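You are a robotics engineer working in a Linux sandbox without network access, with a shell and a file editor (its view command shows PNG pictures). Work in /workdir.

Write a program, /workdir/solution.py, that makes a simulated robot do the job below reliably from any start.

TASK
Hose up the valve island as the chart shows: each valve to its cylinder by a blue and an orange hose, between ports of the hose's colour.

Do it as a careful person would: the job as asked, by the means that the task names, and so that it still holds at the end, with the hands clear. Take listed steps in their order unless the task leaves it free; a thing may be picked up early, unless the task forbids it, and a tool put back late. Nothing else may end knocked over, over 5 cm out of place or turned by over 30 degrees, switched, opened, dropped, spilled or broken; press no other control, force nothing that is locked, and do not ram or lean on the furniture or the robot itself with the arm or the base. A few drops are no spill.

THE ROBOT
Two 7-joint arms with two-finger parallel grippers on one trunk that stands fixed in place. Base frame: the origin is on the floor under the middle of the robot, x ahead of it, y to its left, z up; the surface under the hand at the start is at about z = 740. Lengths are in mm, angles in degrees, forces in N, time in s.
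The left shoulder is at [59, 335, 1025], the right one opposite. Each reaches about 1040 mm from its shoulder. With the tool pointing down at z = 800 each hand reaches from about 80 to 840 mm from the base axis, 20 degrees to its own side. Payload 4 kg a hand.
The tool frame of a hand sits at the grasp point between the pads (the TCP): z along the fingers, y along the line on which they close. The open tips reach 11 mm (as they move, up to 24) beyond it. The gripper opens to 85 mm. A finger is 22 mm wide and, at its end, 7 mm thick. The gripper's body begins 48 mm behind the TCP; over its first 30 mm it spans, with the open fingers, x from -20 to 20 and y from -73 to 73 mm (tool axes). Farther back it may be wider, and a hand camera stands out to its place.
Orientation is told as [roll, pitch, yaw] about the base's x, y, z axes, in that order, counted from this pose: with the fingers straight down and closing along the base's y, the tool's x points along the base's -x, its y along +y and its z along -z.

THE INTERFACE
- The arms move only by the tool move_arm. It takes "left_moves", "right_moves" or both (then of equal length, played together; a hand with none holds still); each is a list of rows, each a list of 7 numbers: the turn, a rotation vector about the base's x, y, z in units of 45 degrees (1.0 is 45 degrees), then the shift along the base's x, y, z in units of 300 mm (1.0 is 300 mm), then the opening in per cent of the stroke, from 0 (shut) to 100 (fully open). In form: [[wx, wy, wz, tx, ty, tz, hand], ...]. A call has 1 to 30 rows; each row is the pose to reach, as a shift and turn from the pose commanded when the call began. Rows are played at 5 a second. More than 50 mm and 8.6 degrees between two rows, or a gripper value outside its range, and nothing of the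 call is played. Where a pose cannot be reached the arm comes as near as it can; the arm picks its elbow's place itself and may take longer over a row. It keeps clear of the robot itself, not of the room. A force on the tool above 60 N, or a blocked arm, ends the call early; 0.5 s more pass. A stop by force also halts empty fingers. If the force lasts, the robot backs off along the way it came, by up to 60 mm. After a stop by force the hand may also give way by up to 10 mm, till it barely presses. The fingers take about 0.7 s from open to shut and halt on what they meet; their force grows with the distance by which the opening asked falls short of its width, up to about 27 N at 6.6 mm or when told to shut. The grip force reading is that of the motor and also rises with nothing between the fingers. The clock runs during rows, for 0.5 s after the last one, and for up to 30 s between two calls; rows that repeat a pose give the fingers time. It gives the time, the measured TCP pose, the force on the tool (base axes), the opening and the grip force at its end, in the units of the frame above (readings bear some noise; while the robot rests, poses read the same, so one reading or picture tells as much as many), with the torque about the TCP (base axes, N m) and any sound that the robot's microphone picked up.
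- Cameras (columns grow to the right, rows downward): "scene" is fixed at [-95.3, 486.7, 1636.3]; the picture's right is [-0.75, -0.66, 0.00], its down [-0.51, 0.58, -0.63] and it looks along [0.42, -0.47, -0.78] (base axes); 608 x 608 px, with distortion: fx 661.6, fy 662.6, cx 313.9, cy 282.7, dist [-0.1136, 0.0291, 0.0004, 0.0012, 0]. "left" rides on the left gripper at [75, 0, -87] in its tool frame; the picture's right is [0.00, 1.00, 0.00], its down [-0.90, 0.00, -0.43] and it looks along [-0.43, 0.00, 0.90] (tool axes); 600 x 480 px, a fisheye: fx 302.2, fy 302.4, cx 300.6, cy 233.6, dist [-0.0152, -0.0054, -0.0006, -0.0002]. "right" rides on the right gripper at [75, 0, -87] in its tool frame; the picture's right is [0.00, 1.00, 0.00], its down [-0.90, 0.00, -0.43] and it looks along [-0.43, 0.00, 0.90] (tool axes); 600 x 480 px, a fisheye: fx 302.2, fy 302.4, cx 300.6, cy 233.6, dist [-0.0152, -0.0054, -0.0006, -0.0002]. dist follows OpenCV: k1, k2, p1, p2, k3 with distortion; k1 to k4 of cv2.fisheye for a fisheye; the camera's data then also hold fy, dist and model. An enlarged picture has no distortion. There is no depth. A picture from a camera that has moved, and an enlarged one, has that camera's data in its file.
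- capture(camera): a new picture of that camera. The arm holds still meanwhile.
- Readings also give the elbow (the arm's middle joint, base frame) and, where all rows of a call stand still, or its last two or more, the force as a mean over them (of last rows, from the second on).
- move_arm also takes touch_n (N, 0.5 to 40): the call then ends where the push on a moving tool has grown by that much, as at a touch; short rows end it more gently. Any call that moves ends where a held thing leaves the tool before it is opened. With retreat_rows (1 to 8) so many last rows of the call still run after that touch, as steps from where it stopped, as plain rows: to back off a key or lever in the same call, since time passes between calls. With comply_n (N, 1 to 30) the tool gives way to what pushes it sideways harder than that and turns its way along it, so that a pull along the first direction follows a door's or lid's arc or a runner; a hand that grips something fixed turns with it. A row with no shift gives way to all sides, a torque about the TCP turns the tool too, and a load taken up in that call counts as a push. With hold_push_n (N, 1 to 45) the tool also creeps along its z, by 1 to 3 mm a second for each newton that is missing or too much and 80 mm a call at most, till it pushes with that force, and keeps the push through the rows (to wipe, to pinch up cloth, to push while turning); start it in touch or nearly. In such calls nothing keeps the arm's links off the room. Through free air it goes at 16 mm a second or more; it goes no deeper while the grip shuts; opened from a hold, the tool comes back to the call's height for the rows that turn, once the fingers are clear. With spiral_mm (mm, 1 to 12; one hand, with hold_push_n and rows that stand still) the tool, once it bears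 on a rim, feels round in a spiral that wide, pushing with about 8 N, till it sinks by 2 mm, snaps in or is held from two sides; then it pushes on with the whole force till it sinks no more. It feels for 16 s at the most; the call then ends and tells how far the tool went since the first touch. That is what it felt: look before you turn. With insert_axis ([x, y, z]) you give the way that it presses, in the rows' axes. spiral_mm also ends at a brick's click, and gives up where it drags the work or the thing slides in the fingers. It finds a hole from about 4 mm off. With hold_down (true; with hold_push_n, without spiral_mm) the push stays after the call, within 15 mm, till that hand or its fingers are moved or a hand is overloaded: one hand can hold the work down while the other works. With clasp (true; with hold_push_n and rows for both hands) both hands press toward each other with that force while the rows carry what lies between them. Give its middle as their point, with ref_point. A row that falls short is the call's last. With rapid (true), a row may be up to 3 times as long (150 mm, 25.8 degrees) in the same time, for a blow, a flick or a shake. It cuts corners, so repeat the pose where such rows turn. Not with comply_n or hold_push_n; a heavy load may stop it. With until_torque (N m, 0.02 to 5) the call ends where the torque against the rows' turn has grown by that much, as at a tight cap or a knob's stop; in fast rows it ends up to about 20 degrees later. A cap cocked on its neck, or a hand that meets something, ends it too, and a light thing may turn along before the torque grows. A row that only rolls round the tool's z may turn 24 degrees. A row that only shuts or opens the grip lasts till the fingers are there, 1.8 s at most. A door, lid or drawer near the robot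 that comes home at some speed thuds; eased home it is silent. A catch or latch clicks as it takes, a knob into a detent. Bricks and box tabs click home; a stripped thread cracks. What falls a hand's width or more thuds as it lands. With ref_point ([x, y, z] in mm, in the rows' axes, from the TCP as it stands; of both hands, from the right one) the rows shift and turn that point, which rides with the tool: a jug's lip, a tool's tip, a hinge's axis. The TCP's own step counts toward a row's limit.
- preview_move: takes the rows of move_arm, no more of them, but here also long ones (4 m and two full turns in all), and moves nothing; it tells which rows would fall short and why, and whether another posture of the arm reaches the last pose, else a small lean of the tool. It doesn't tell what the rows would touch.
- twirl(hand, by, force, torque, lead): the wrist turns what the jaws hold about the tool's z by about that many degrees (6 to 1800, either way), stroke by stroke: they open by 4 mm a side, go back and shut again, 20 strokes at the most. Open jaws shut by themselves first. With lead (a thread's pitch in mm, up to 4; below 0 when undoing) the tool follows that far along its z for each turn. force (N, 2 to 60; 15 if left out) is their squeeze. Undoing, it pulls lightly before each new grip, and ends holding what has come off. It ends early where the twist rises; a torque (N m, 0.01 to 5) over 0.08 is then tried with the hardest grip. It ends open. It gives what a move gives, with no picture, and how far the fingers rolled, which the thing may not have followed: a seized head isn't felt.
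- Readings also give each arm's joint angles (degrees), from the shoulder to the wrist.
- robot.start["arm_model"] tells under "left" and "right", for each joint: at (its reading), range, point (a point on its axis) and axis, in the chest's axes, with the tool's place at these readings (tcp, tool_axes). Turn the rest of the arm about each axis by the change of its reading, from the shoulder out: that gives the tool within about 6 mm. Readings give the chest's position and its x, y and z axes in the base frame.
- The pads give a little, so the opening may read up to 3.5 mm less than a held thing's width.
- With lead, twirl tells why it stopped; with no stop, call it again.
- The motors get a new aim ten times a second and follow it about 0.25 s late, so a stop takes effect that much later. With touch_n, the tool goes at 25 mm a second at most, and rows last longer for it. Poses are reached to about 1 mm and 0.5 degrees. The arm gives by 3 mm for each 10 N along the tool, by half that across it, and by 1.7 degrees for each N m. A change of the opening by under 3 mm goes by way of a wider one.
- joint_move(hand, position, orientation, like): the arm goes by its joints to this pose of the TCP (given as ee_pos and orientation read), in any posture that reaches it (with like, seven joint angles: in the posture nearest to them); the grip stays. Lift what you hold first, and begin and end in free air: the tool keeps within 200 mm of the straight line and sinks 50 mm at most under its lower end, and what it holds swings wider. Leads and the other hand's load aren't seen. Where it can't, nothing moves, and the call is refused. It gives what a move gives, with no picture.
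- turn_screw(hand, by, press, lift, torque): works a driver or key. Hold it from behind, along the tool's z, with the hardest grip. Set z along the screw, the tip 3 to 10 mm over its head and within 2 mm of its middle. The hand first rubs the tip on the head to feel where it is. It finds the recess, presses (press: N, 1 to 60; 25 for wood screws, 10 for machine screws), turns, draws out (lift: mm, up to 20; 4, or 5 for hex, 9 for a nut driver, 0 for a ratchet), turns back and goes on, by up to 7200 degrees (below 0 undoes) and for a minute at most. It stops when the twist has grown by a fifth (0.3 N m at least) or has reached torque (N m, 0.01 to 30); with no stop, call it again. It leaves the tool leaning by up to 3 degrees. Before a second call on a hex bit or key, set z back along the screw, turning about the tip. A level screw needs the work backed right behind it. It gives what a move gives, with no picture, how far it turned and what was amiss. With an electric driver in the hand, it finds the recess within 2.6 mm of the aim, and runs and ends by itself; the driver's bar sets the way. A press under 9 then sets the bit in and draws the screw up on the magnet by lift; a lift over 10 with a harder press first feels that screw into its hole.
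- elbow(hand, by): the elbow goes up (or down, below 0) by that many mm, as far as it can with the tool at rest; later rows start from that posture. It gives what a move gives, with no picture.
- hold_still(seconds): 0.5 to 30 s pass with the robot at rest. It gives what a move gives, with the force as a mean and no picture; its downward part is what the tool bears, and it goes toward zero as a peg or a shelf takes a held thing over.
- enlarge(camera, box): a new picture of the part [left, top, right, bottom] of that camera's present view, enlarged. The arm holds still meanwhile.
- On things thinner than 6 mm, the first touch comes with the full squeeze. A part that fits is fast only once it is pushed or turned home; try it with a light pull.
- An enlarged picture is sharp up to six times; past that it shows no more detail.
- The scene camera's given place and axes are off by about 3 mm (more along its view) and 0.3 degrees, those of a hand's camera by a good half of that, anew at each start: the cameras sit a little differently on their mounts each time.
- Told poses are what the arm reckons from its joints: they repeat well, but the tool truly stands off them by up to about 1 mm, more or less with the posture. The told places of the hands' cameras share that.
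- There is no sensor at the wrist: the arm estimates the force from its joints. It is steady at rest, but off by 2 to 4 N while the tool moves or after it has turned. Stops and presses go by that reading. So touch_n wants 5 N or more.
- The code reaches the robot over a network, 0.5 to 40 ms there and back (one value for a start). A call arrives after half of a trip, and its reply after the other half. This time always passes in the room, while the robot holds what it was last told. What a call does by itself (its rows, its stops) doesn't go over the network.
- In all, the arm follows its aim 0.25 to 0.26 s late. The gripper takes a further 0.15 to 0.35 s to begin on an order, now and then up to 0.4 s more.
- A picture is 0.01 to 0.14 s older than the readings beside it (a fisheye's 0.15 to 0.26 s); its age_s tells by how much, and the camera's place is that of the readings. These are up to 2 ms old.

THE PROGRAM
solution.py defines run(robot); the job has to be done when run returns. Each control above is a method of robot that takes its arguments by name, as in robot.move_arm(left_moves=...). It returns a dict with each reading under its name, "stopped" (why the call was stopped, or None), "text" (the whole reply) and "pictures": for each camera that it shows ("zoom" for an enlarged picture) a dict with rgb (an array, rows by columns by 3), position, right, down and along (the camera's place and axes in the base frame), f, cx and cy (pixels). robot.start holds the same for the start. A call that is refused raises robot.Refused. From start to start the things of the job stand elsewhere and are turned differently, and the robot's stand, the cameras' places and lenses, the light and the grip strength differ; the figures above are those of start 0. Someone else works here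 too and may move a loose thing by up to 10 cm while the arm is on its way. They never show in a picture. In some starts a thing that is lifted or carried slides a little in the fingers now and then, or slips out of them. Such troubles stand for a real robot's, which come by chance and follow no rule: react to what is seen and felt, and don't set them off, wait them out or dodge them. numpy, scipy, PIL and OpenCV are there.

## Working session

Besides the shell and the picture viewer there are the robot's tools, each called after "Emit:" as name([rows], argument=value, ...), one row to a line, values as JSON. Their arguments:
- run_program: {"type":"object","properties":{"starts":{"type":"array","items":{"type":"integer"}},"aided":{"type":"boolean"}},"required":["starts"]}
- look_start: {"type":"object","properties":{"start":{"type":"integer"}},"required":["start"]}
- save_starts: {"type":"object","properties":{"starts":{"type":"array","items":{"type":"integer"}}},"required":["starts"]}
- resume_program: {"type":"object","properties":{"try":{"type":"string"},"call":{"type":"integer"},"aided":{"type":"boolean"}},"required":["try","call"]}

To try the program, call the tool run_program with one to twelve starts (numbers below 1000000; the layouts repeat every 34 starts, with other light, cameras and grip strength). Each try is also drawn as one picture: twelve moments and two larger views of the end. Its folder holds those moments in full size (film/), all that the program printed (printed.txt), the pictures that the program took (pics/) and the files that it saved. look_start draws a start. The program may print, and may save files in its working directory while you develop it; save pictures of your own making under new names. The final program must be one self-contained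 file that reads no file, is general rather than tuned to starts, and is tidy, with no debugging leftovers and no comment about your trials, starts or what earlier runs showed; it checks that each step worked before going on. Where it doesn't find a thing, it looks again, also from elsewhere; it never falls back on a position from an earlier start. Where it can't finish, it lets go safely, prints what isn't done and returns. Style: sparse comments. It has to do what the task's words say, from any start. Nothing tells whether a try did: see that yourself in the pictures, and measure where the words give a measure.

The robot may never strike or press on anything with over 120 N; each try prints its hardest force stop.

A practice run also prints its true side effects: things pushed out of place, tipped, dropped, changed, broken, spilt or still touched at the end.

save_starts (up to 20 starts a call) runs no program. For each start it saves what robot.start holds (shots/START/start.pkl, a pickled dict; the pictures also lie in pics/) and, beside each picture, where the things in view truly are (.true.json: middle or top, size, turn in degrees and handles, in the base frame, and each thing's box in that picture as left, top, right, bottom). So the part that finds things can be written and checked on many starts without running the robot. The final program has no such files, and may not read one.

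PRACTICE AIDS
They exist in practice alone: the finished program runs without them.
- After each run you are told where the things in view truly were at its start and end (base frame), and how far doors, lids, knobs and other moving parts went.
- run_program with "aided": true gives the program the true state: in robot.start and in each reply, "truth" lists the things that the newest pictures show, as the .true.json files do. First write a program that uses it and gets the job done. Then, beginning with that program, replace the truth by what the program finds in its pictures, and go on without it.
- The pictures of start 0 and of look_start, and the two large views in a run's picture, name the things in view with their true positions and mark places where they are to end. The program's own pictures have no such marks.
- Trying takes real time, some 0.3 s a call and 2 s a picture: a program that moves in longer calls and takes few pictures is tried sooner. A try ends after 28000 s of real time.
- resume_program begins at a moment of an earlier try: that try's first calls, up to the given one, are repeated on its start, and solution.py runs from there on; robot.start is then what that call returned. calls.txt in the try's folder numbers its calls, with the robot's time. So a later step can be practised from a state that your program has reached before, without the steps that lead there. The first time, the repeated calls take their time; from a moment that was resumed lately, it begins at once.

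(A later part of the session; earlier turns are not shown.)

Emit:
run_program(starts=[34,35,38,40,45,46,47,48,49,50,51,52])

```text
start 34: the program ran to its end; ended at 646 s after 255 calls; force stops 0; side effects: none; picture: runs/015_start34/film.png
truly, at the start (base frame, mm): blue air hose middle [251.0, 132.0, 743.0]; blue hose plug middle [258.0, -52.0, 747.0], turned 4.0 degrees; blue hose plug middle [232.0, 316.0, 747.0], turned 4.0 degrees; blue air hose middle [325.0, 200.0, 743.0]; blue hose plug middle [322.0, 19.0, 747.0], turned 14.0 degrees; blue hose plug middle [323.0, 383.0, 747.0], turned 6.0 degrees; blue air hose middle [330.0, 168.0, 744.0]; blue hose plug middle [369.0, -9.0, 747.0], turned 2.0 degrees; blue hose plug middle [275.0, 341.0, 747.0], turned 2.0 degrees; orange air hose middle [313.0, -437.0, 743.0]; orange hose plug middle [271.0, -257.0, 747.0], turned 11.0 degrees; orange hose plug middle [344.0, -619.0, 747.0], turned 11.0 degrees; orange air hose middle [361.0, -269.0, 744.0]; orange hose plug middle [307.0, -93.0, 747.0], turned 9.0 degrees; orange hose plug middle [415.0, -446.0, 747.0], turned 17.0 degrees; orange air hose middle [355.0, -346.0, 743.0]
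truly, at the end (base frame, mm): blue air hose middle [251.0, 132.0, 743.0]; blue hose plug middle [258.0, -52.0, 747.0], turned 4.0 degrees; blue hose plug middle [232.0, 316.0, 747.0], turned 4.0 degrees; blue air hose middle [547.0, -222.0, 859.0]; blue hose plug middle [510.0, -335.0, 797.0], turned -86.0 degrees; blue hose plug middle [510.0, -100.0, 797.0], turned 39.0 degrees; blue air hose middle [457.0, -163.0, 797.0]; blue hose plug middle [318.0, -242.0, 747.0], turned -64.0 degrees; blue hose plug middle [510.0, -62.0, 797.0], turned 67.0 degrees; orange air hose middle [314.0, -437.0, 743.0]; orange hose plug middle [270.0, -257.0, 747.0], turned 14.0 degrees; orange hose plug middle [344.0, -619.0, 747.0], turned 11.0 degrees; orange air hose middle [361.0, -269.0, 744.0]; orange hose plug middle [307.0, -93.0, 747.0], turned 9.0 degrees; orange hose plug middle [415.0, -446.0, 747.0], turned 17.0 degrees; orange air hose middle [355.0, -346.0, 743.0]
Not done: dev cap

start 35: the program ran to its end; ended at 654 s after 274 calls; force stops 0; side effects: vi blue hose a is still touched; picture: runs/015_start35/film.png
truly, at the start (base frame, mm): blue air hose middle [415.0, 192.0, 743.0]; blue hose plug middle [398.0, 8.0, 747.0], turned -3.0 degrees; blue hose plug middle [420.0, 377.0, 747.0], turned -3.0 degrees; blue air hose middle [519.0, 254.0, 743.0]; blue hose plug middle [477.0, 76.0, 747.0], turned -7.0 degrees; blue hose plug middle [541.0, 436.0, 747.0], turned -1.0 degrees; blue air hose middle [544.0, 179.0, 744.0]; blue hose plug middle [538.0, 1.0, 747.0], turned -16.0 degrees; blue hose plug middle [493.0, 353.0, 747.0], turned 14.0 degrees; orange air hose middle [395.0, -265.0, 743.0]; orange hose plug middle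 [382.0, -81.0, 747.0], turned 2.0 degrees; orange hose plug middle [395.0, -450.0, 747.0], turned 2.0 degrees; orange air hose middle [456.0, -244.0, 743.0]; orange hose plug middle [445.0, -60.0, 747.0], turned 1.0 degrees; orange hose plug middle [455.0, -429.0, 747.0], turned 1.0 degrees; orange air hose middle [531.0, -335.0, 743.0]
truly, at the end (base frame, mm): blue air hose middle [408.0, 220.0, 744.0]; blue hose plug middle [437.0, 49.0, 747.0], turned -20.0 degrees; blue hose plug middle [430.0, 380.0, 747.0], turned -66.0 degrees; blue air hose middle [260.0, 385.0, 1072.0]; blue hose plug middle [303.0, 410.0, 1196.0], turned 90.0 degrees; blue hose plug middle [252.0, 370.0, 888.0], turned 154.0 degrees; blue air hose middle [536.0, 185.0, 745.0]; blue hose plug middle [531.0, 13.0, 747.0], turned -45.0 degrees; blue hose plug middle [536.0, 369.0, 747.0], turned -6.0 degrees; orange air hose middle [395.0, -265.0, 743.0]; orange hose plug middle [382.0, -81.0, 747.0], turned 2.0 degrees; orange hose plug middle [395.0, -450.0, 747.0], turned 2.0 degrees; orange air hose middle [456.0, -244.0, 743.0]; orange hose plug middle [444.0, -60.0, 747.0], turned 1.0 degrees; orange hose plug middle [455.0, -429.0, 747.0], turned 1.0 degrees; orange air hose middle [531.0, -335.0, 743.0]
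Not done: dev cap

start 38: the program ran to its end; ended at 646 s after 284 calls; force stops 0; side effects: none; picture: runs/015_start38/film.png
truly, at the start (base frame, mm): blue air hose middle [426.0, 87.0, 744.0]; blue hose plug middle [472.0, -91.0, 747.0], turned 17.0 degrees; blue hose plug middle [429.0, 265.0, 747.0], turned -21.0 degrees; blue air hose middle [462.0, 58.0, 743.0]; blue hose plug middle [420.0, -120.0, 747.0], turned -5.0 degrees; blue hose plug middle [489.0, 239.0, 747.0], turned -6.0 degrees; blue air hose middle [539.0, 42.0, 743.0]; blue hose plug middle [512.0, -141.0, 747.0], turned -7.0 degrees; blue hose plug middle [555.0, 226.0, 747.0], turned -7.0 degrees; orange air hose middle [531.0, -460.0, 743.0]; orange hose plug middle [541.0, -275.0, 747.0], turned -5.0 degrees; orange hose plug middle [510.0, -643.0, 747.0], turned -5.0 degrees; orange air hose middle [560.0, -306.0, 743.0]; orange hose plug middle [564.0, -122.0, 747.0], turned -3.0 degrees; orange hose plug middle [544.0, -490.0, 747.0], turned -3.0 degrees; orange air hose middle [588.0, -373.0, 743.0]
truly, at the end (base frame, mm): blue air hose middle [502.0, 108.0, 743.0]; blue hose plug middle [476.0, -75.0, 747.0], turned -3.0 degrees; blue hose plug middle [508.0, 291.0, 747.0], turned 1.0 degrees; blue air hose middle [473.0, 45.0, 744.0]; blue hose plug middle [416.0, -117.0, 748.0], turned 8.0 degrees; blue hose plug middle [489.0, 223.0, 747.0], turned 1.0 degrees; blue air hose middle [576.0, 10.0, 743.0]; blue hose plug middle [509.0, -137.0, 748.0], turned -6.0 degrees; blue hose plug middle [555.0, 177.0, 747.0], turned 18.0 degrees; orange air hose middle [531.0, -460.0, 743.0]; orange hose plug middle [541.0, -275.0, 747.0], turned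 -5.0 degrees; orange hose plug middle [510.0, -643.0, 747.0], turned -5.0 degrees; orange air hose middle [560.0, -306.0, 743.0]; orange hose plug middle [564.0, -122.0, 747.0], turned -3.0 degrees; orange hose plug middle [544.0, -490.0, 747.0], turned -3.0 degrees; orange air hose middle [588.0, -373.0, 743.0]
Not done: dev cap

start 40: the program ran to its end; ended at 651 s after 272 calls; force stops 0; side effects: none; picture: runs/015_start40/film.png
truly, at the start (base frame, mm): blue air hose middle [360.0, 235.0, 743.0]; blue hose plug middle [355.0, 50.0, 747.0], turned 0.0 degrees; blue hose plug middle [353.0, 419.0, 747.0], turned 0.0 degrees; blue air hose middle [414.0, 153.0, 743.0]; blue hose plug middle [411.0, -31.0, 747.0], turned 1.0 degrees; blue hose plug middle [405.0, 338.0, 747.0], turned 1.0 degrees; blue air hose middle [482.0, 173.0, 743.0]; blue hose plug middle [462.0, -11.0, 747.0], turned -4.0 degrees; blue hose plug middle [490.0, 357.0, 747.0], turned -4.0 degrees; orange air hose middle [406.0, -354.0, 743.0]; orange hose plug middle [371.0, -174.0, 747.0], turned 0.0 degrees; orange hose plug middle [454.0, -533.0, 747.0], turned 18.0 degrees; orange air hose middle [326.0, -205.0, 743.0]; orange hose plug middle [310.0, -21.0, 747.0], turned 3.0 degrees; orange hose plug middle [330.0, -390.0, 747.0], turned 3.0 degrees; orange air hose middle [511.0, -257.0, 743.0]
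truly, at the end (base frame, mm): blue air hose middle [359.0, 235.0, 743.0]; blue hose plug middle [355.0, 50.0, 747.0], turned 0.0 degrees; blue hose plug middle [353.0, 419.0, 747.0], turned 0.0 degrees; blue air hose middle [654.0, -165.0, 849.0]; blue hose plug middle [610.0, -285.0, 797.0], turned -68.0 degrees; blue hose plug middle [610.0, -50.0, 797.0], turned 98.0 degrees; blue air hose middle [636.0, -87.0, 883.0]; blue hose plug middle [611.0, -190.0, 803.0], turned -60.0 degrees; blue hose plug middle [611.0, -12.0, 797.0], turned 94.0 degrees; orange air hose middle [406.0, -354.0, 743.0]; orange hose plug middle [371.0, -174.0, 747.0], turned 0.0 degrees; orange hose plug middle [454.0, -533.0, 747.0], turned 18.0 degrees; orange air hose middle [326.0, -205.0, 743.0]; orange hose plug middle [310.0, -21.0, 747.0], turned 3.0 degrees; orange hose plug middle [330.0, -390.0, 747.0], turned 3.0 degrees; orange air hose middle [511.0, -257.0, 743.0]
Not done: dev cap

start 45: the program ran to its end; ended at 651 s after 275 calls; force stops 0; side effects: vi blue hose b is still touched; picture: runs/015_start45/film.png
truly, at the start (base frame, mm): blue air hose middle [477.0, 104.0, 743.0]; blue hose plug middle [475.0, -81.0, 747.0], turned 4.0 degrees; blue hose plug middle [496.0, 288.0, 747.0], turned -14.0 degrees; blue air hose middle [514.0, 26.0, 743.0]; blue hose plug middle [522.0, -155.0, 747.0], turned -10.0 degrees; blue hose plug middle [483.0, 207.0, 750.0], turned 5.0 degrees; blue air hose middle [518.0, 26.0, 744.0]; blue hose plug middle [482.0, -155.0, 747.0], turned -7.0 degrees; blue hose plug middle [548.0, 209.0, 747.0], turned -11.0 degrees; orange air hose middle [546.0, -510.0, 743.0]; orange hose plug middle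 [481.0, -337.0, 747.0], turned 19.0 degrees; orange hose plug middle [599.0, -687.0, 747.0], turned 19.0 degrees; orange air hose middle [457.0, -394.0, 743.0]; orange hose plug middle [420.0, -213.0, 747.0], turned 9.0 degrees; orange hose plug middle [481.0, -577.0, 747.0], turned 10.0 degrees; orange air hose middle [584.0, -345.0, 743.0]
truly, at the end (base frame, mm): blue air hose middle [513.0, 115.0, 744.0]; blue hose plug middle [488.0, -60.0, 747.0], turned -20.0 degrees; blue hose plug middle [495.0, 285.0, 747.0], turned -30.0 degrees; blue air hose middle [242.0, -408.0, 1069.0]; blue hose plug middle [234.0, -406.0, 886.0], turned -84.0 degrees; blue hose plug middle [302.0, -409.0, 1195.0], turned -89.0 degrees; blue air hose middle [543.0, 19.0, 744.0]; blue hose plug middle [560.0, -164.0, 747.0], turned 10.0 degrees; blue hose plug middle [548.0, 198.0, 748.0], turned -26.0 degrees; orange air hose middle [546.0, -510.0, 743.0]; orange hose plug middle [481.0, -337.0, 747.0], turned 19.0 degrees; orange hose plug middle [599.0, -687.0, 747.0], turned 19.0 degrees; orange air hose middle [456.0, -394.0, 743.0]; orange hose plug middle [419.0, -213.0, 747.0], turned 10.0 degrees; orange hose plug middle [481.0, -577.0, 747.0], turned 10.0 degrees; orange air hose middle [585.0, -345.0, 743.0]
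Not done: dev cap

start 46: the program ran to its end; ended at 645 s after 285 calls; force stops 0; side effects: none; picture: runs/015_start46/film.png
truly, at the start (base frame, mm): blue air hose middle [387.0, 224.0, 744.0]; blue hose plug middle [368.0, 41.0, 747.0], turned -8.0 degrees; blue hose plug middle [383.0, 408.0, 747.0], turned -1.0 degrees; blue air hose middle [382.0, 136.0, 743.0]; blue hose plug middle [378.0, -48.0, 747.0], turned 1.0 degrees; blue hose plug middle [374.0, 320.0, 747.0], turned -2.0 degrees; blue air hose middle [517.0, 182.0, 743.0]; blue hose plug middle [493.0, -1.0, 747.0], turned -6.0 degrees; blue hose plug middle [529.0, 366.0, 747.0], turned -6.0 degrees; orange air hose middle [346.0, -393.0, 743.0]; orange hose plug middle [328.0, -209.0, 747.0], turned 4.0 degrees; orange hose plug middle [352.0, -577.0, 747.0], turned 4.0 degrees; orange air hose middle [417.0, -373.0, 744.0]; orange hose plug middle [422.0, -189.0, 747.0], turned -4.0 degrees; orange hose plug middle [401.0, -557.0, 747.0], turned -3.0 degrees; orange air hose middle [418.0, -281.0, 743.0]
truly, at the end (base frame, mm): blue air hose middle [362.0, 235.0, 743.0]; blue hose plug middle [367.0, 50.0, 747.0], turned 5.0 degrees; blue hose plug middle [380.0, 417.0, 747.0], turned -19.0 degrees; blue air hose middle [644.0, -214.0, 864.0]; blue hose plug middle [611.0, -334.0, 803.0], turned -84.0 degrees; blue hose plug middle [610.0, -100.0, 797.0], turned 59.0 degrees; blue air hose middle [451.0, 169.0, 745.0]; blue hose plug middle [494.0, 2.0, 747.0], turned -21.0 degrees; blue hose plug middle [438.0, 349.0, 747.0], turned -5.0 degrees; orange air hose middle [346.0, -393.0, 743.0]; orange hose plug middle [328.0, -209.0, 747.0], turned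 4.0 degrees; orange hose plug middle [352.0, -577.0, 747.0], turned 4.0 degrees; orange air hose middle [417.0, -373.0, 744.0]; orange hose plug middle [422.0, -189.0, 747.0], turned -4.0 degrees; orange hose plug middle [401.0, -557.0, 747.0], turned -3.0 degrees; orange air hose middle [418.0, -281.0, 743.0]
Not done: dev cap

start 47: the program ran to its end; ended at 640 s after 263 calls; force stops 0; side effects: vi blue hose a is still touched; picture: runs/015_start47/film.png
truly, at the start (base frame, mm): blue air hose middle [325.0, 198.0, 743.0]; blue hose plug middle [328.0, 14.0, 747.0], turned 3.0 degrees; blue hose plug middle [311.0, 382.0, 747.0], turned 3.0 degrees; blue air hose middle [482.0, 250.0, 743.0]; blue hose plug middle [438.0, 71.0, 747.0], turned -12.0 degrees; blue hose plug middle [515.0, 432.0, 747.0], turned -12.0 degrees; blue air hose middle [384.0, 159.0, 743.0]; blue hose plug middle [366.0, -25.0, 747.0], turned -4.0 degrees; blue hose plug middle [390.0, 344.0, 747.0], turned -4.0 degrees; orange air hose middle [357.0, -311.0, 743.0]; orange hose plug middle [364.0, -127.0, 747.0], turned -4.0 degrees; orange hose plug middle [339.0, -495.0, 747.0], turned -4.0 degrees; orange air hose middle [449.0, -356.0, 743.0]; orange hose plug middle [413.0, -175.0, 747.0], turned 6.0 degrees; orange hose plug middle [473.0, -539.0, 747.0], turned 6.0 degrees; orange air hose middle [472.0, -331.0, 744.0]
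truly, at the end (base frame, mm): blue air hose middle [551.0, -92.0, 808.0]; blue hose plug middle [612.0, -192.0, 823.0], turned -92.0 degrees; blue hose plug middle [415.0, 3.0, 747.0], turned 57.0 degrees; blue air hose middle [400.0, 234.0, 745.0]; blue hose plug middle [441.0, 70.0, 747.0], turned -19.0 degrees; blue hose plug middle [425.0, 403.0, 747.0], turned -29.0 degrees; blue air hose middle [642.0, -166.0, 863.0]; blue hose plug middle [610.0, -50.0, 797.0], turned -83.0 degrees; blue hose plug middle [610.0, -285.0, 797.0], turned 81.0 degrees; orange air hose middle [357.0, -311.0, 743.0]; orange hose plug middle [364.0, -127.0, 747.0], turned -4.0 degrees; orange hose plug middle [339.0, -495.0, 747.0], turned -4.0 degrees; orange air hose middle [449.0, -356.0, 743.0]; orange hose plug middle [413.0, -175.0, 747.0], turned 6.0 degrees; orange hose plug middle [473.0, -539.0, 747.0], turned 6.0 degrees; orange air hose middle [472.0, -331.0, 744.0]
Not done: dev cap

start 48: the program ran to its end; ended at 643 s after 294 calls; force stops 0; side effects: none; picture: runs/015_start48/film.png
truly, at the start (base frame, mm): blue air hose middle [316.0, 179.0, 743.0]; blue hose plug middle [318.0, -6.0, 747.0], turned 2.0 degrees; blue hose plug middle [303.0, 363.0, 747.0], turned 2.0 degrees; blue air hose middle [350.0, 195.0, 743.0]; blue hose plug middle [353.0, 10.0, 747.0], turned 3.0 degrees; blue hose plug middle [337.0, 379.0, 747.0], turned 2.0 degrees; blue air hose middle [450.0, 247.0, 743.0]; blue hose plug middle [426.0, 64.0, 747.0], turned -6.0 degrees; blue hose plug middle [464.0, 431.0, 747.0], turned -6.0 degrees; orange air hose middle [310.0, -330.0, 744.0]; orange hose plug middle [350.0, -151.0, 747.0], turned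 -23.0 degrees; orange hose plug middle [282.0, -513.0, 747.0], turned -6.0 degrees; orange air hose middle [318.0, -253.0, 743.0]; orange hose plug middle [314.0, -69.0, 747.0], turned -1.0 degrees; orange hose plug middle [310.0, -438.0, 747.0], turned -1.0 degrees; orange air hose middle [375.0, -276.0, 743.0]
truly, at the end (base frame, mm): blue air hose middle [316.0, 179.0, 743.0]; blue hose plug middle [318.0, -6.0, 747.0], turned 2.0 degrees; blue hose plug middle [303.0, 363.0, 747.0], turned 2.0 degrees; blue air hose middle [350.0, 195.0, 743.0]; blue hose plug middle [353.0, 10.0, 747.0], turned 3.0 degrees; blue hose plug middle [337.0, 379.0, 747.0], turned 1.0 degrees; blue air hose middle [365.0, 258.0, 746.0]; blue hose plug middle [379.0, 99.0, 747.0], turned -45.0 degrees; blue hose plug middle [380.0, 419.0, 748.0], turned 15.0 degrees; orange air hose middle [310.0, -330.0, 744.0]; orange hose plug middle [350.0, -150.0, 747.0], turned -22.0 degrees; orange hose plug middle [282.0, -513.0, 747.0], turned -6.0 degrees; orange air hose middle [321.0, -256.0, 743.0]; orange hose plug middle [325.0, -71.0, 747.0], turned -2.0 degrees; orange hose plug middle [310.0, -441.0, 747.0], turned -1.0 degrees; orange air hose middle [376.0, -276.0, 743.0]
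Not done: dev cap

start 49: the program ran to its end; ended at 655 s after 244 calls; force stops 0; side effects: none; picture: runs/015_start49/film.png
truly, at the start (base frame, mm): blue air hose middle [299.0, 245.0, 743.0]; blue hose plug middle [312.0, 61.0, 747.0], turned 6.0 degrees; blue hose plug middle [276.0, 428.0, 747.0], turned 6.0 degrees; blue air hose middle [356.0, 239.0, 743.0]; blue hose plug middle [345.0, 55.0, 747.0], turned -2.0 degrees; blue hose plug middle [356.0, 424.0, 747.0], turned -2.0 degrees; blue air hose middle [414.0, 269.0, 743.0]; blue hose plug middle [414.0, 85.0, 747.0], turned 2.0 degrees; blue hose plug middle [402.0, 454.0, 747.0], turned 2.0 degrees; orange air hose middle [330.0, -309.0, 743.0]; orange hose plug middle [286.0, -130.0, 747.0], turned 12.0 degrees; orange hose plug middle [364.0, -490.0, 747.0], turned 12.0 degrees; orange air hose middle [409.0, -232.0, 743.0]; orange hose plug middle [357.0, -56.0, 747.0], turned 15.0 degrees; orange hose plug middle [451.0, -412.0, 747.0], turned 15.0 degrees; orange air hose middle [455.0, -268.0, 743.0]
truly, at the end (base frame, mm): blue air hose middle [597.0, 73.0, 862.0]; blue hose plug middle [561.0, -38.0, 797.0], turned -64.0 degrees; blue hose plug middle [560.0, 185.0, 797.0], turned 93.0 degrees; blue air hose middle [590.0, -126.0, 859.0]; blue hose plug middle [560.0, -234.0, 797.0], turned -112.0 degrees; blue hose plug middle [560.0, 0.0, 797.0], turned 38.0 degrees; blue air hose middle [599.0, -29.0, 856.0]; blue hose plug middle [560.0, -140.0, 797.0], turned -65.0 degrees; blue hose plug middle [560.0, 38.0, 797.0], turned 97.0 degrees; orange air hose middle [330.0, -309.0, 743.0]; orange hose plug middle [286.0, -130.0, 747.0], turned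 12.0 degrees; orange hose plug middle [364.0, -490.0, 747.0], turned 12.0 degrees; orange air hose middle [409.0, -232.0, 743.0]; orange hose plug middle [357.0, -56.0, 747.0], turned 15.0 degrees; orange hose plug middle [451.0, -412.0, 747.0], turned 15.0 degrees; orange air hose middle [455.0, -268.0, 743.0]
Not done: dev cap

start 50: the program ran to its end; ended at 643 s after 262 calls; force stops 0; side effects: none; picture: runs/015_start50/film.png
truly, at the start (base frame, mm): blue air hose middle [286.0, 120.0, 743.0]; blue hose plug middle [291.0, -64.0, 747.0], turned 3.0 degrees; blue hose plug middle [270.0, 304.0, 747.0], turned 3.0 degrees; blue air hose middle [340.0, 95.0, 743.0]; blue hose plug middle [325.0, -89.0, 747.0], turned -3.0 degrees; blue hose plug middle [344.0, 280.0, 747.0], turned -3.0 degrees; blue air hose middle [442.0, 119.0, 743.0]; blue hose plug middle [419.0, -64.0, 747.0], turned -5.0 degrees; blue hose plug middle [454.0, 303.0, 747.0], turned -5.0 degrees; orange air hose middle [399.0, -471.0, 743.0]; orange hose plug middle [392.0, -287.0, 747.0], turned 0.0 degrees; orange hose plug middle [395.0, -656.0, 747.0], turned 0.0 degrees; orange air hose middle [331.0, -328.0, 743.0]; orange hose plug middle [281.0, -150.0, 747.0], turned 14.0 degrees; orange hose plug middle [370.0, -508.0, 747.0], turned 14.0 degrees; orange air hose middle [419.0, -382.0, 743.0]
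truly, at the end (base frame, mm): blue air hose middle [531.0, -155.0, 778.0]; blue hose plug middle [657.0, -240.0, 749.0], turned 3.0 degrees; blue hose plug middle [368.0, -87.0, 749.0], turned 63.0 degrees; blue air hose middle [340.0, 95.0, 743.0]; blue hose plug middle [325.0, -89.0, 747.0], turned -3.0 degrees; blue hose plug middle [344.0, 280.0, 747.0], turned -3.0 degrees; blue air hose middle [607.0, -267.0, 835.0]; blue hose plug middle [560.0, -385.0, 797.0], turned -71.0 degrees; blue hose plug middle [560.0, -150.0, 797.0], turned 64.0 degrees; orange air hose middle [399.0, -471.0, 743.0]; orange hose plug middle [392.0, -287.0, 747.0], turned 0.0 degrees; orange hose plug middle [395.0, -656.0, 747.0], turned 0.0 degrees; orange air hose middle [331.0, -328.0, 743.0]; orange hose plug middle [281.0, -150.0, 747.0], turned 14.0 degrees; orange hose plug middle [370.0, -508.0, 747.0], turned 14.0 degrees; orange air hose middle [419.0, -382.0, 743.0]
Not done: dev cap

start 51: the program ran to its end; ended at 647 s after 252 calls; force stops 0; side effects: vi blue hose b is still touched; picture: runs/015_start51/film.png
truly, at the start (base frame, mm): blue air hose middle [297.0, 238.0, 743.0]; blue hose plug middle [313.0, 55.0, 747.0], turned 7.0 degrees; blue hose plug middle [269.0, 421.0, 747.0], turned 7.0 degrees; blue air hose middle [377.0, 251.0, 744.0]; blue hose plug middle [371.0, 69.0, 747.0], turned 14.0 degrees; blue hose plug middle [398.0, 434.0, 747.0], turned -4.0 degrees; blue air hose middle [398.0, 226.0, 743.0]; blue hose plug middle [425.0, 45.0, 747.0], turned 5.0 degrees; blue hose plug middle [361.0, 404.0, 747.0], turned -2.0 degrees; orange air hose middle [400.0, -193.0, 743.0]; orange hose plug middle [344.0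, -17.0, 747.0], turned 15.0 degrees; orange hose plug middle [445.0, -372.0, 747.0], turned 14.0 degrees; orange air hose middle [320.0, -305.0, 743.0]; orange hose plug middle [322.0, -120.0, 747.0], turned -3.0 degrees; orange hose plug middle [306.0, -489.0, 747.0], turned -3.0 degrees; orange air hose middle [399.0, -311.0, 744.0]
truly, at the end (base frame, mm): blue air hose middle [251.0, -431.0, 1071.0]; blue hose plug middle [241.0, -486.0, 897.0], turned -138.0 degrees; blue hose plug middle [302.0, -409.0, 1194.0], turned -90.0 degrees; blue air hose middle [607.0, -109.0, 854.0]; blue hose plug middle [560.0, -190.0, 797.0], turned -83.0 degrees; blue hose plug middle [560.0, -12.0, 797.0], turned -25.0 degrees; blue air hose middle [594.0, -174.0, 854.0]; blue hose plug middle [561.0, -285.0, 797.0], turned -145.0 degrees; blue hose plug middle [560.0, -50.0, 797.0], turned 92.0 degrees; orange air hose middle [400.0, -193.0, 743.0]; orange hose plug middle [344.0, -17.0, 747.0], turned 15.0 degrees; orange hose plug middle [445.0, -372.0, 747.0], turned 14.0 degrees; orange air hose middle [319.0, -305.0, 743.0]; orange hose plug middle [322.0, -120.0, 747.0], turned -3.0 degrees; orange hose plug middle [306.0, -489.0, 747.0], turned -2.0 degrees; orange air hose middle [399.0, -311.0, 744.0]
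Not done: dev cap

start 52: the program ran to its end; ended at 645 s after 281 calls; force stops 0; side effects: none; picture: runs/015_start52/film.png
truly, at the start (base frame, mm): blue air hose middle [420.0, 107.0, 743.0]; blue hose plug middle [420.0, -78.0, 747.0], turned 2.0 degrees; blue hose plug middle [409.0, 291.0, 747.0], turned 2.0 degrees; blue air hose middle [576.0, 55.0, 744.0]; blue hose plug middle [518.0, -119.0, 747.0], turned -11.0 degrees; blue hose plug middle [626.0, 232.0, 747.0], turned -17.0 degrees; blue air hose middle [562.0, 62.0, 743.0]; blue hose plug middle [581.0, -120.0, 747.0], turned -3.0 degrees; blue hose plug middle [531.0, 244.0, 747.0], turned 4.0 degrees; orange air hose middle [554.0, -485.0, 743.0]; orange hose plug middle [542.0, -301.0, 747.0], turned 2.0 degrees; orange hose plug middle [555.0, -669.0, 747.0], turned 2.0 degrees; orange air hose middle [513.0, -386.0, 743.0]; orange hose plug middle [491.0, -202.0, 747.0], turned 5.0 degrees; orange hose plug middle [524.0, -570.0, 747.0], turned 5.0 degrees; orange air hose middle [582.0, -368.0, 743.0]
truly, at the end (base frame, mm): blue air hose middle [420.0, 107.0, 743.0]; blue hose plug middle [420.0, -78.0, 747.0], turned 2.0 degrees; blue hose plug middle [409.0, 291.0, 747.0], turned 2.0 degrees; blue air hose middle [510.0, 76.0, 744.0]; blue hose plug middle [518.0, -97.0, 748.0], turned 37.0 degrees; blue hose plug middle [491.0, 258.0, 747.0], turned 9.0 degrees; blue air hose middle [596.0, 48.0, 746.0]; blue hose plug middle [573.0, -121.0, 747.0], turned 20.0 degrees; blue hose plug middle [557.0, 218.0, 747.0], turned 26.0 degrees; orange air hose middle [554.0, -485.0, 743.0]; orange hose plug middle [542.0, -301.0, 747.0], turned 2.0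 degrees; orange hose plug middle [555.0, -669.0, 747.0], turned 2.0 degrees; orange air hose middle [513.0, -386.0, 743.0]; orange hose plug middle [491.0, -202.0, 747.0], turned 5.0 degrees; orange hose plug middle [524.0, -570.0, 747.0], turned 5.0 degrees; orange air hose middle [582.0, -368.0, 743.0]
Not done: dev cap
```

```bash
cd /workdir; for s in 38 49; do echo == $s; grep -v "landings\|  cand\|close True" runs/015_start$s/dbg.txt | cut -c1-190 | head -64; done
```

```text
== 38
[21 52s] calibration 0.05 [0.2 0.2 0.2] [5 5 8 8 8 8 8 8 7 7 4 4]
[21 52s] bench [ 670.3 -150.     0. ] 740.49 [5 5 8 8 8 8 8 8 7 7 4 4]
[38 79s] LEAD right (5, 'blue') [-116.4  374.6  747.5] rest [-175.2  -78.6    0. ] back -130.12 3.2 0
[44 114s] preview right hand would fall short: row 12, 13, 14, 15, 16, 17 (row 12: joint 7 at its end (1 is at the shoulder); short by 9.0 mm and 31.0 degrees; another posture of the arm rea
[44 114s] would fall short
[62 140s] LEAD right (5, 'blue') [-243.4  412.   747.5] rest [-175.2  -78.6    0. ] back -130.12 3.26 0
[68 159s] preview right hand would fall short: row 12, 13, 14, 15, 16, 17 (row 12: joint 7 at its end (1 is at the shoulder); short by 10.0 mm and 31.0 degrees; another posture of the arm re
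[68 159s] would fall short
[86 188s] LEAD right (5, 'blue') [-182.6  386.1  747.5] rest [-175.2  -78.6    0. ] back -130.12 3.21 0
[92 207s] preview right hand would fall short: row 12, 13, 14, 15, 16, 17 (row 12: joint 7 at its end (1 is at the shoulder); short by 10.0 mm and 31.0 degrees; another posture of the arm re
[92 207s] would fall short
[110 234s] LEAD left (2, 'blue') [-158.1   11.7  747.5] rest [-220.2  -55.3    0. ] back 129.88 6.06 0
[117 261s] preview every row is in reach
[122 268s] in hand [ 0.5 -0.3  1.4 -0.6 -2.1 15.3] 0.16 15.5
[131 300s] in hand [ 0.3 -0.4  0.7  0.1  3.4 15.3] 0.44 15.5
[133 306s] felt [-2.2  1.4  4.3]  15.5 [-2.5, 1.9, -8.7] tilt 1.79 nd): it sank and bears again, or is held from
[134 309s] pushed 4.04 [ 5.5  1.  11.4]  fell short tilt 0.95
[135 310s]    relaxed [-4.4  2.4  9.7] 
[139 318s] pushed 3.26 [ 7.3  0.4 12.5]  fell short tilt 0.43
[140 320s]    relaxed [-3.9  3.6 10.8] 
[142 321s]    obs not seated
[146 329s] take out 15.5
[173 381s] LEAD right (5, 'blue') [-115.2  326.   747.5] rest [-175.2  -78.6    0. ] back -130.12 3.17 0
[179 405s] preview right hand would fall short: row 11, 12, 13, 14, 15, 16, 17 (row 11: joint 7 at its end (1 is at the shoulder); short by 21.0 mm and 67.0 degrees; another posture of the a
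[179 405s] would fall short
[197 432s] LEAD left (2, 'blue') [-250.6   32.2  747.5] rest [-220.2  -55.3    0. ] back 129.88 6.26 0
[204 458s] preview every row is in reach
[209 466s] in hand [ 0.3 -0.3  0.9 -0.4 -2.1 15.3] 0.13 15.5
[218 498s] in hand [ 0.1 -0.3  1.5 -0.5  2.4 14.9] 0.34 15.5
[220 505s] felt [-2.4  1.6  4.1]  15.5 [-3.0, 1.8, -8.8] tilt 2.18 nd): it sank and bears again, or is held from
[221 507s] pushed 4.17 [ 4.5  1.  13.2]  fell short tilt 0.71
[222 509s]    relaxed [-3.7  2.2 11.1] 
[226 517s] pushed 3.87 [ 1.7  0.  12.5]  fell short tilt 0.74
[227 518s]    relaxed [-1.2  1.3 11.1] 
[229 519s]    obs not seated
[233 528s] take out 15.5
[259 580s] LEAD right (5, 'blue') [-162.9  439.7  747.5] rest [-175.2  -78.6    0. ] back -130.12 3.23 0
[265 600s] preview right hand would fall short: row 12, 13, 14, 15, 16, 17 (row 12: joint 7 at its end (1 is at the shoulder); short by 10.0 mm and 30.0 degrees; another posture of the arm r
[265 600s] would fall short
[283 626s] LEAD left (2, 'blue') [-194.8   77.6  747.5] rest [-220.2  -55.3    0. ] back 129.88 6.42 0
== 49
[18 61s] calibration 0.05 [0.3 0.3 0.1] [3 5 8 8 8 8 8 8 7 8 3 6]
[18 61s] bench [521.    1.2   0. ] 739.98 [3 5 8 8 8 8 8 8 7 8 3 6]
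[35 95s] LEAD right (2, 'blue') [-163.4  421.7  747. ] rest [-175.2 -156.4    0. ] back 155.14 7.44 0
[41 132s] preview every row is in reach
[46 140s] in hand [-0.3 -0.8  1.4 -0.6  0.8 15.5] 0.12 15.6
[55 170s] in hand [-0.6 -1.5  3.4 -1.4  1.6 14.8] 0.3 15.2
[57 186s] felt [-1.9 -0.1  0.4] snap 13.7 [-1.6, 0.4, -6.1] tilt 3.68 and): it sank and bears again, or is held fro
[58 188s] pushed 0.12 [ 2.7  5.  11.4] snap fell short tilt 0.76
[59 190s]    relaxed [-3.6 -3.   8. ] snap
[59 190s] test press
[63 198s] pushed 0.27 [ 1.1  3.5 12.5] snap fell short tilt 1.05
[64 199s]    relaxed [-2.4 -1.1 10. ] snap
[69 207s]    obs done
[73 211s] TRAIL right (5, 'blue') back 155.14 0.86 0
[79 221s] preview every row is in reach
[84 228s] in hand [ 0.1 -0.7  2.   0.2  1.3 15.4] 0.18 15.6
[88 240s] in hand [ 0.  -0.7  1.5  0.7  1.8 15.2] 0.23 15.6
[90 250s] felt [-4.2  3.9  4.7]  15.6 [-3.9, 4.4, -8.0] tilt 2.43 and): it sank and bears again, or is held fro
[91 253s] pushed -1.12 [ 1.1  1.6 10.9] snap fell short tilt 0.63
[92 254s]    relaxed [-1.5 -2.4  8.7] snap
[96 261s]    obs done
[105 275s] LEAD left (4, 'blue') [-107.3   86.7  747. ] rest [-138.    57.5    0. ] back -154.86 3.69 0
[111 313s] preview every row is in reach
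[116 320s] in hand [-0.3 -0.5  2.5 -0.4 -2.9 15.3] 0.21 15.6
[125 351s] in hand [-0.4 -0.3  1.8  0.4 -0.5 15.3] 0.26 15.6
[127 358s] felt [-4.  -0.4  5.3]  15.6 [-3.8, 0.0, -8.3] tilt 1.35 nd): it sank and bears again, or is held from
[128 360s] pushed 0.58 [ 3.7 -4.7 11. ] snap fell short tilt 0.73
[129 362s]    relaxed [-4.8  2.5  8.4] snap
[133 368s]    obs done
[137 372s] TRAIL right (1, 'blue') back -179.86 1.03 0
[144 387s] preview every row is in reach
[149 395s] in hand [ 0.3 -0.6  2.3  1.1  0.4 15.5] 0.26 15.6
[153 406s] in hand [ 0.3 -0.6  2.   0.1  0.2 15.2] 0.23 15.6
[155 418s] felt [-1.1  1.6 -0.4] snap 15.6 [-0.1, 1.0, -9.1] tilt 2.98 and): it sank and bears again, or is held fro
[156 420s] pushed -0.19 [ 6.6  3.5 10.7] snap fell short tilt 0.6
[157 421s]    relaxed [-5.9 -2.   8.9] snap
[157 421s] test press
[161 430s] pushed 0.73 [ 3.3  3.3 12. ] snap fell short tilt 0.54
[162 431s]    relaxed [-1.8 -3.3 10.6] snap
[167 439s]    obs done
[176 453s] LEAD right (0, 'blue') [-245.  425.  747.] rest [-157.7    7.4    0. ] back -179.86 6.48 1
[183 485s] preview every row is in reach
[188 491s] in hand [-0.7 -0.8  0.7 -0.   0.6 15.5] 0.15 15.6
[197 523s] in hand [-0.8 -0.8  0.7 -0.3  0.7 15.5] 0.13 15.6
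[199 539s] felt [-1.2 -1.  -0.3] snap 15.6 [-1.2, -0.6, -7.0] tilt 2.37 and): it sank and bears again, or is held fro
[200 541s] pushed 0.03 [3.8 3.3 9.8] snap fell short tilt 0.43
[201 542s]    relaxed [-3.1 -2.3  7.2] snap
[205 549s]    obs done
[209 553s] TRAIL left (3, 'blue') back -154.86 1.55 0
[216 568s] preview every row is in reach
[221 576s] in hand [-0.2 -0.4  2.2  0.4 -1.9 15.4] 0.15 15.6
[225 587s] in hand [-0.3 -0.3  1.7  0.5 -1.7 15.3] 0.25 15.6
[227 591s] felt [-2.2 -0.8  5.2]  15.6 [-0.6, -0.4, -6.7] tilt 1.6 nd): it sank and bears again, or is held from
[228 594s] pushed 1.15 [ 4.2 -5.  12.2] snap fell short tilt 0.72
[229 595s]    relaxed [-5.1  2.6 10.3] snap
[233 602s]    obs done
[242 616s] LEAD right (2, 'orange') [-162.9  -59.1  747. ] rest [-133.  -230.4    0. ] back 155.14 4.43 0
```

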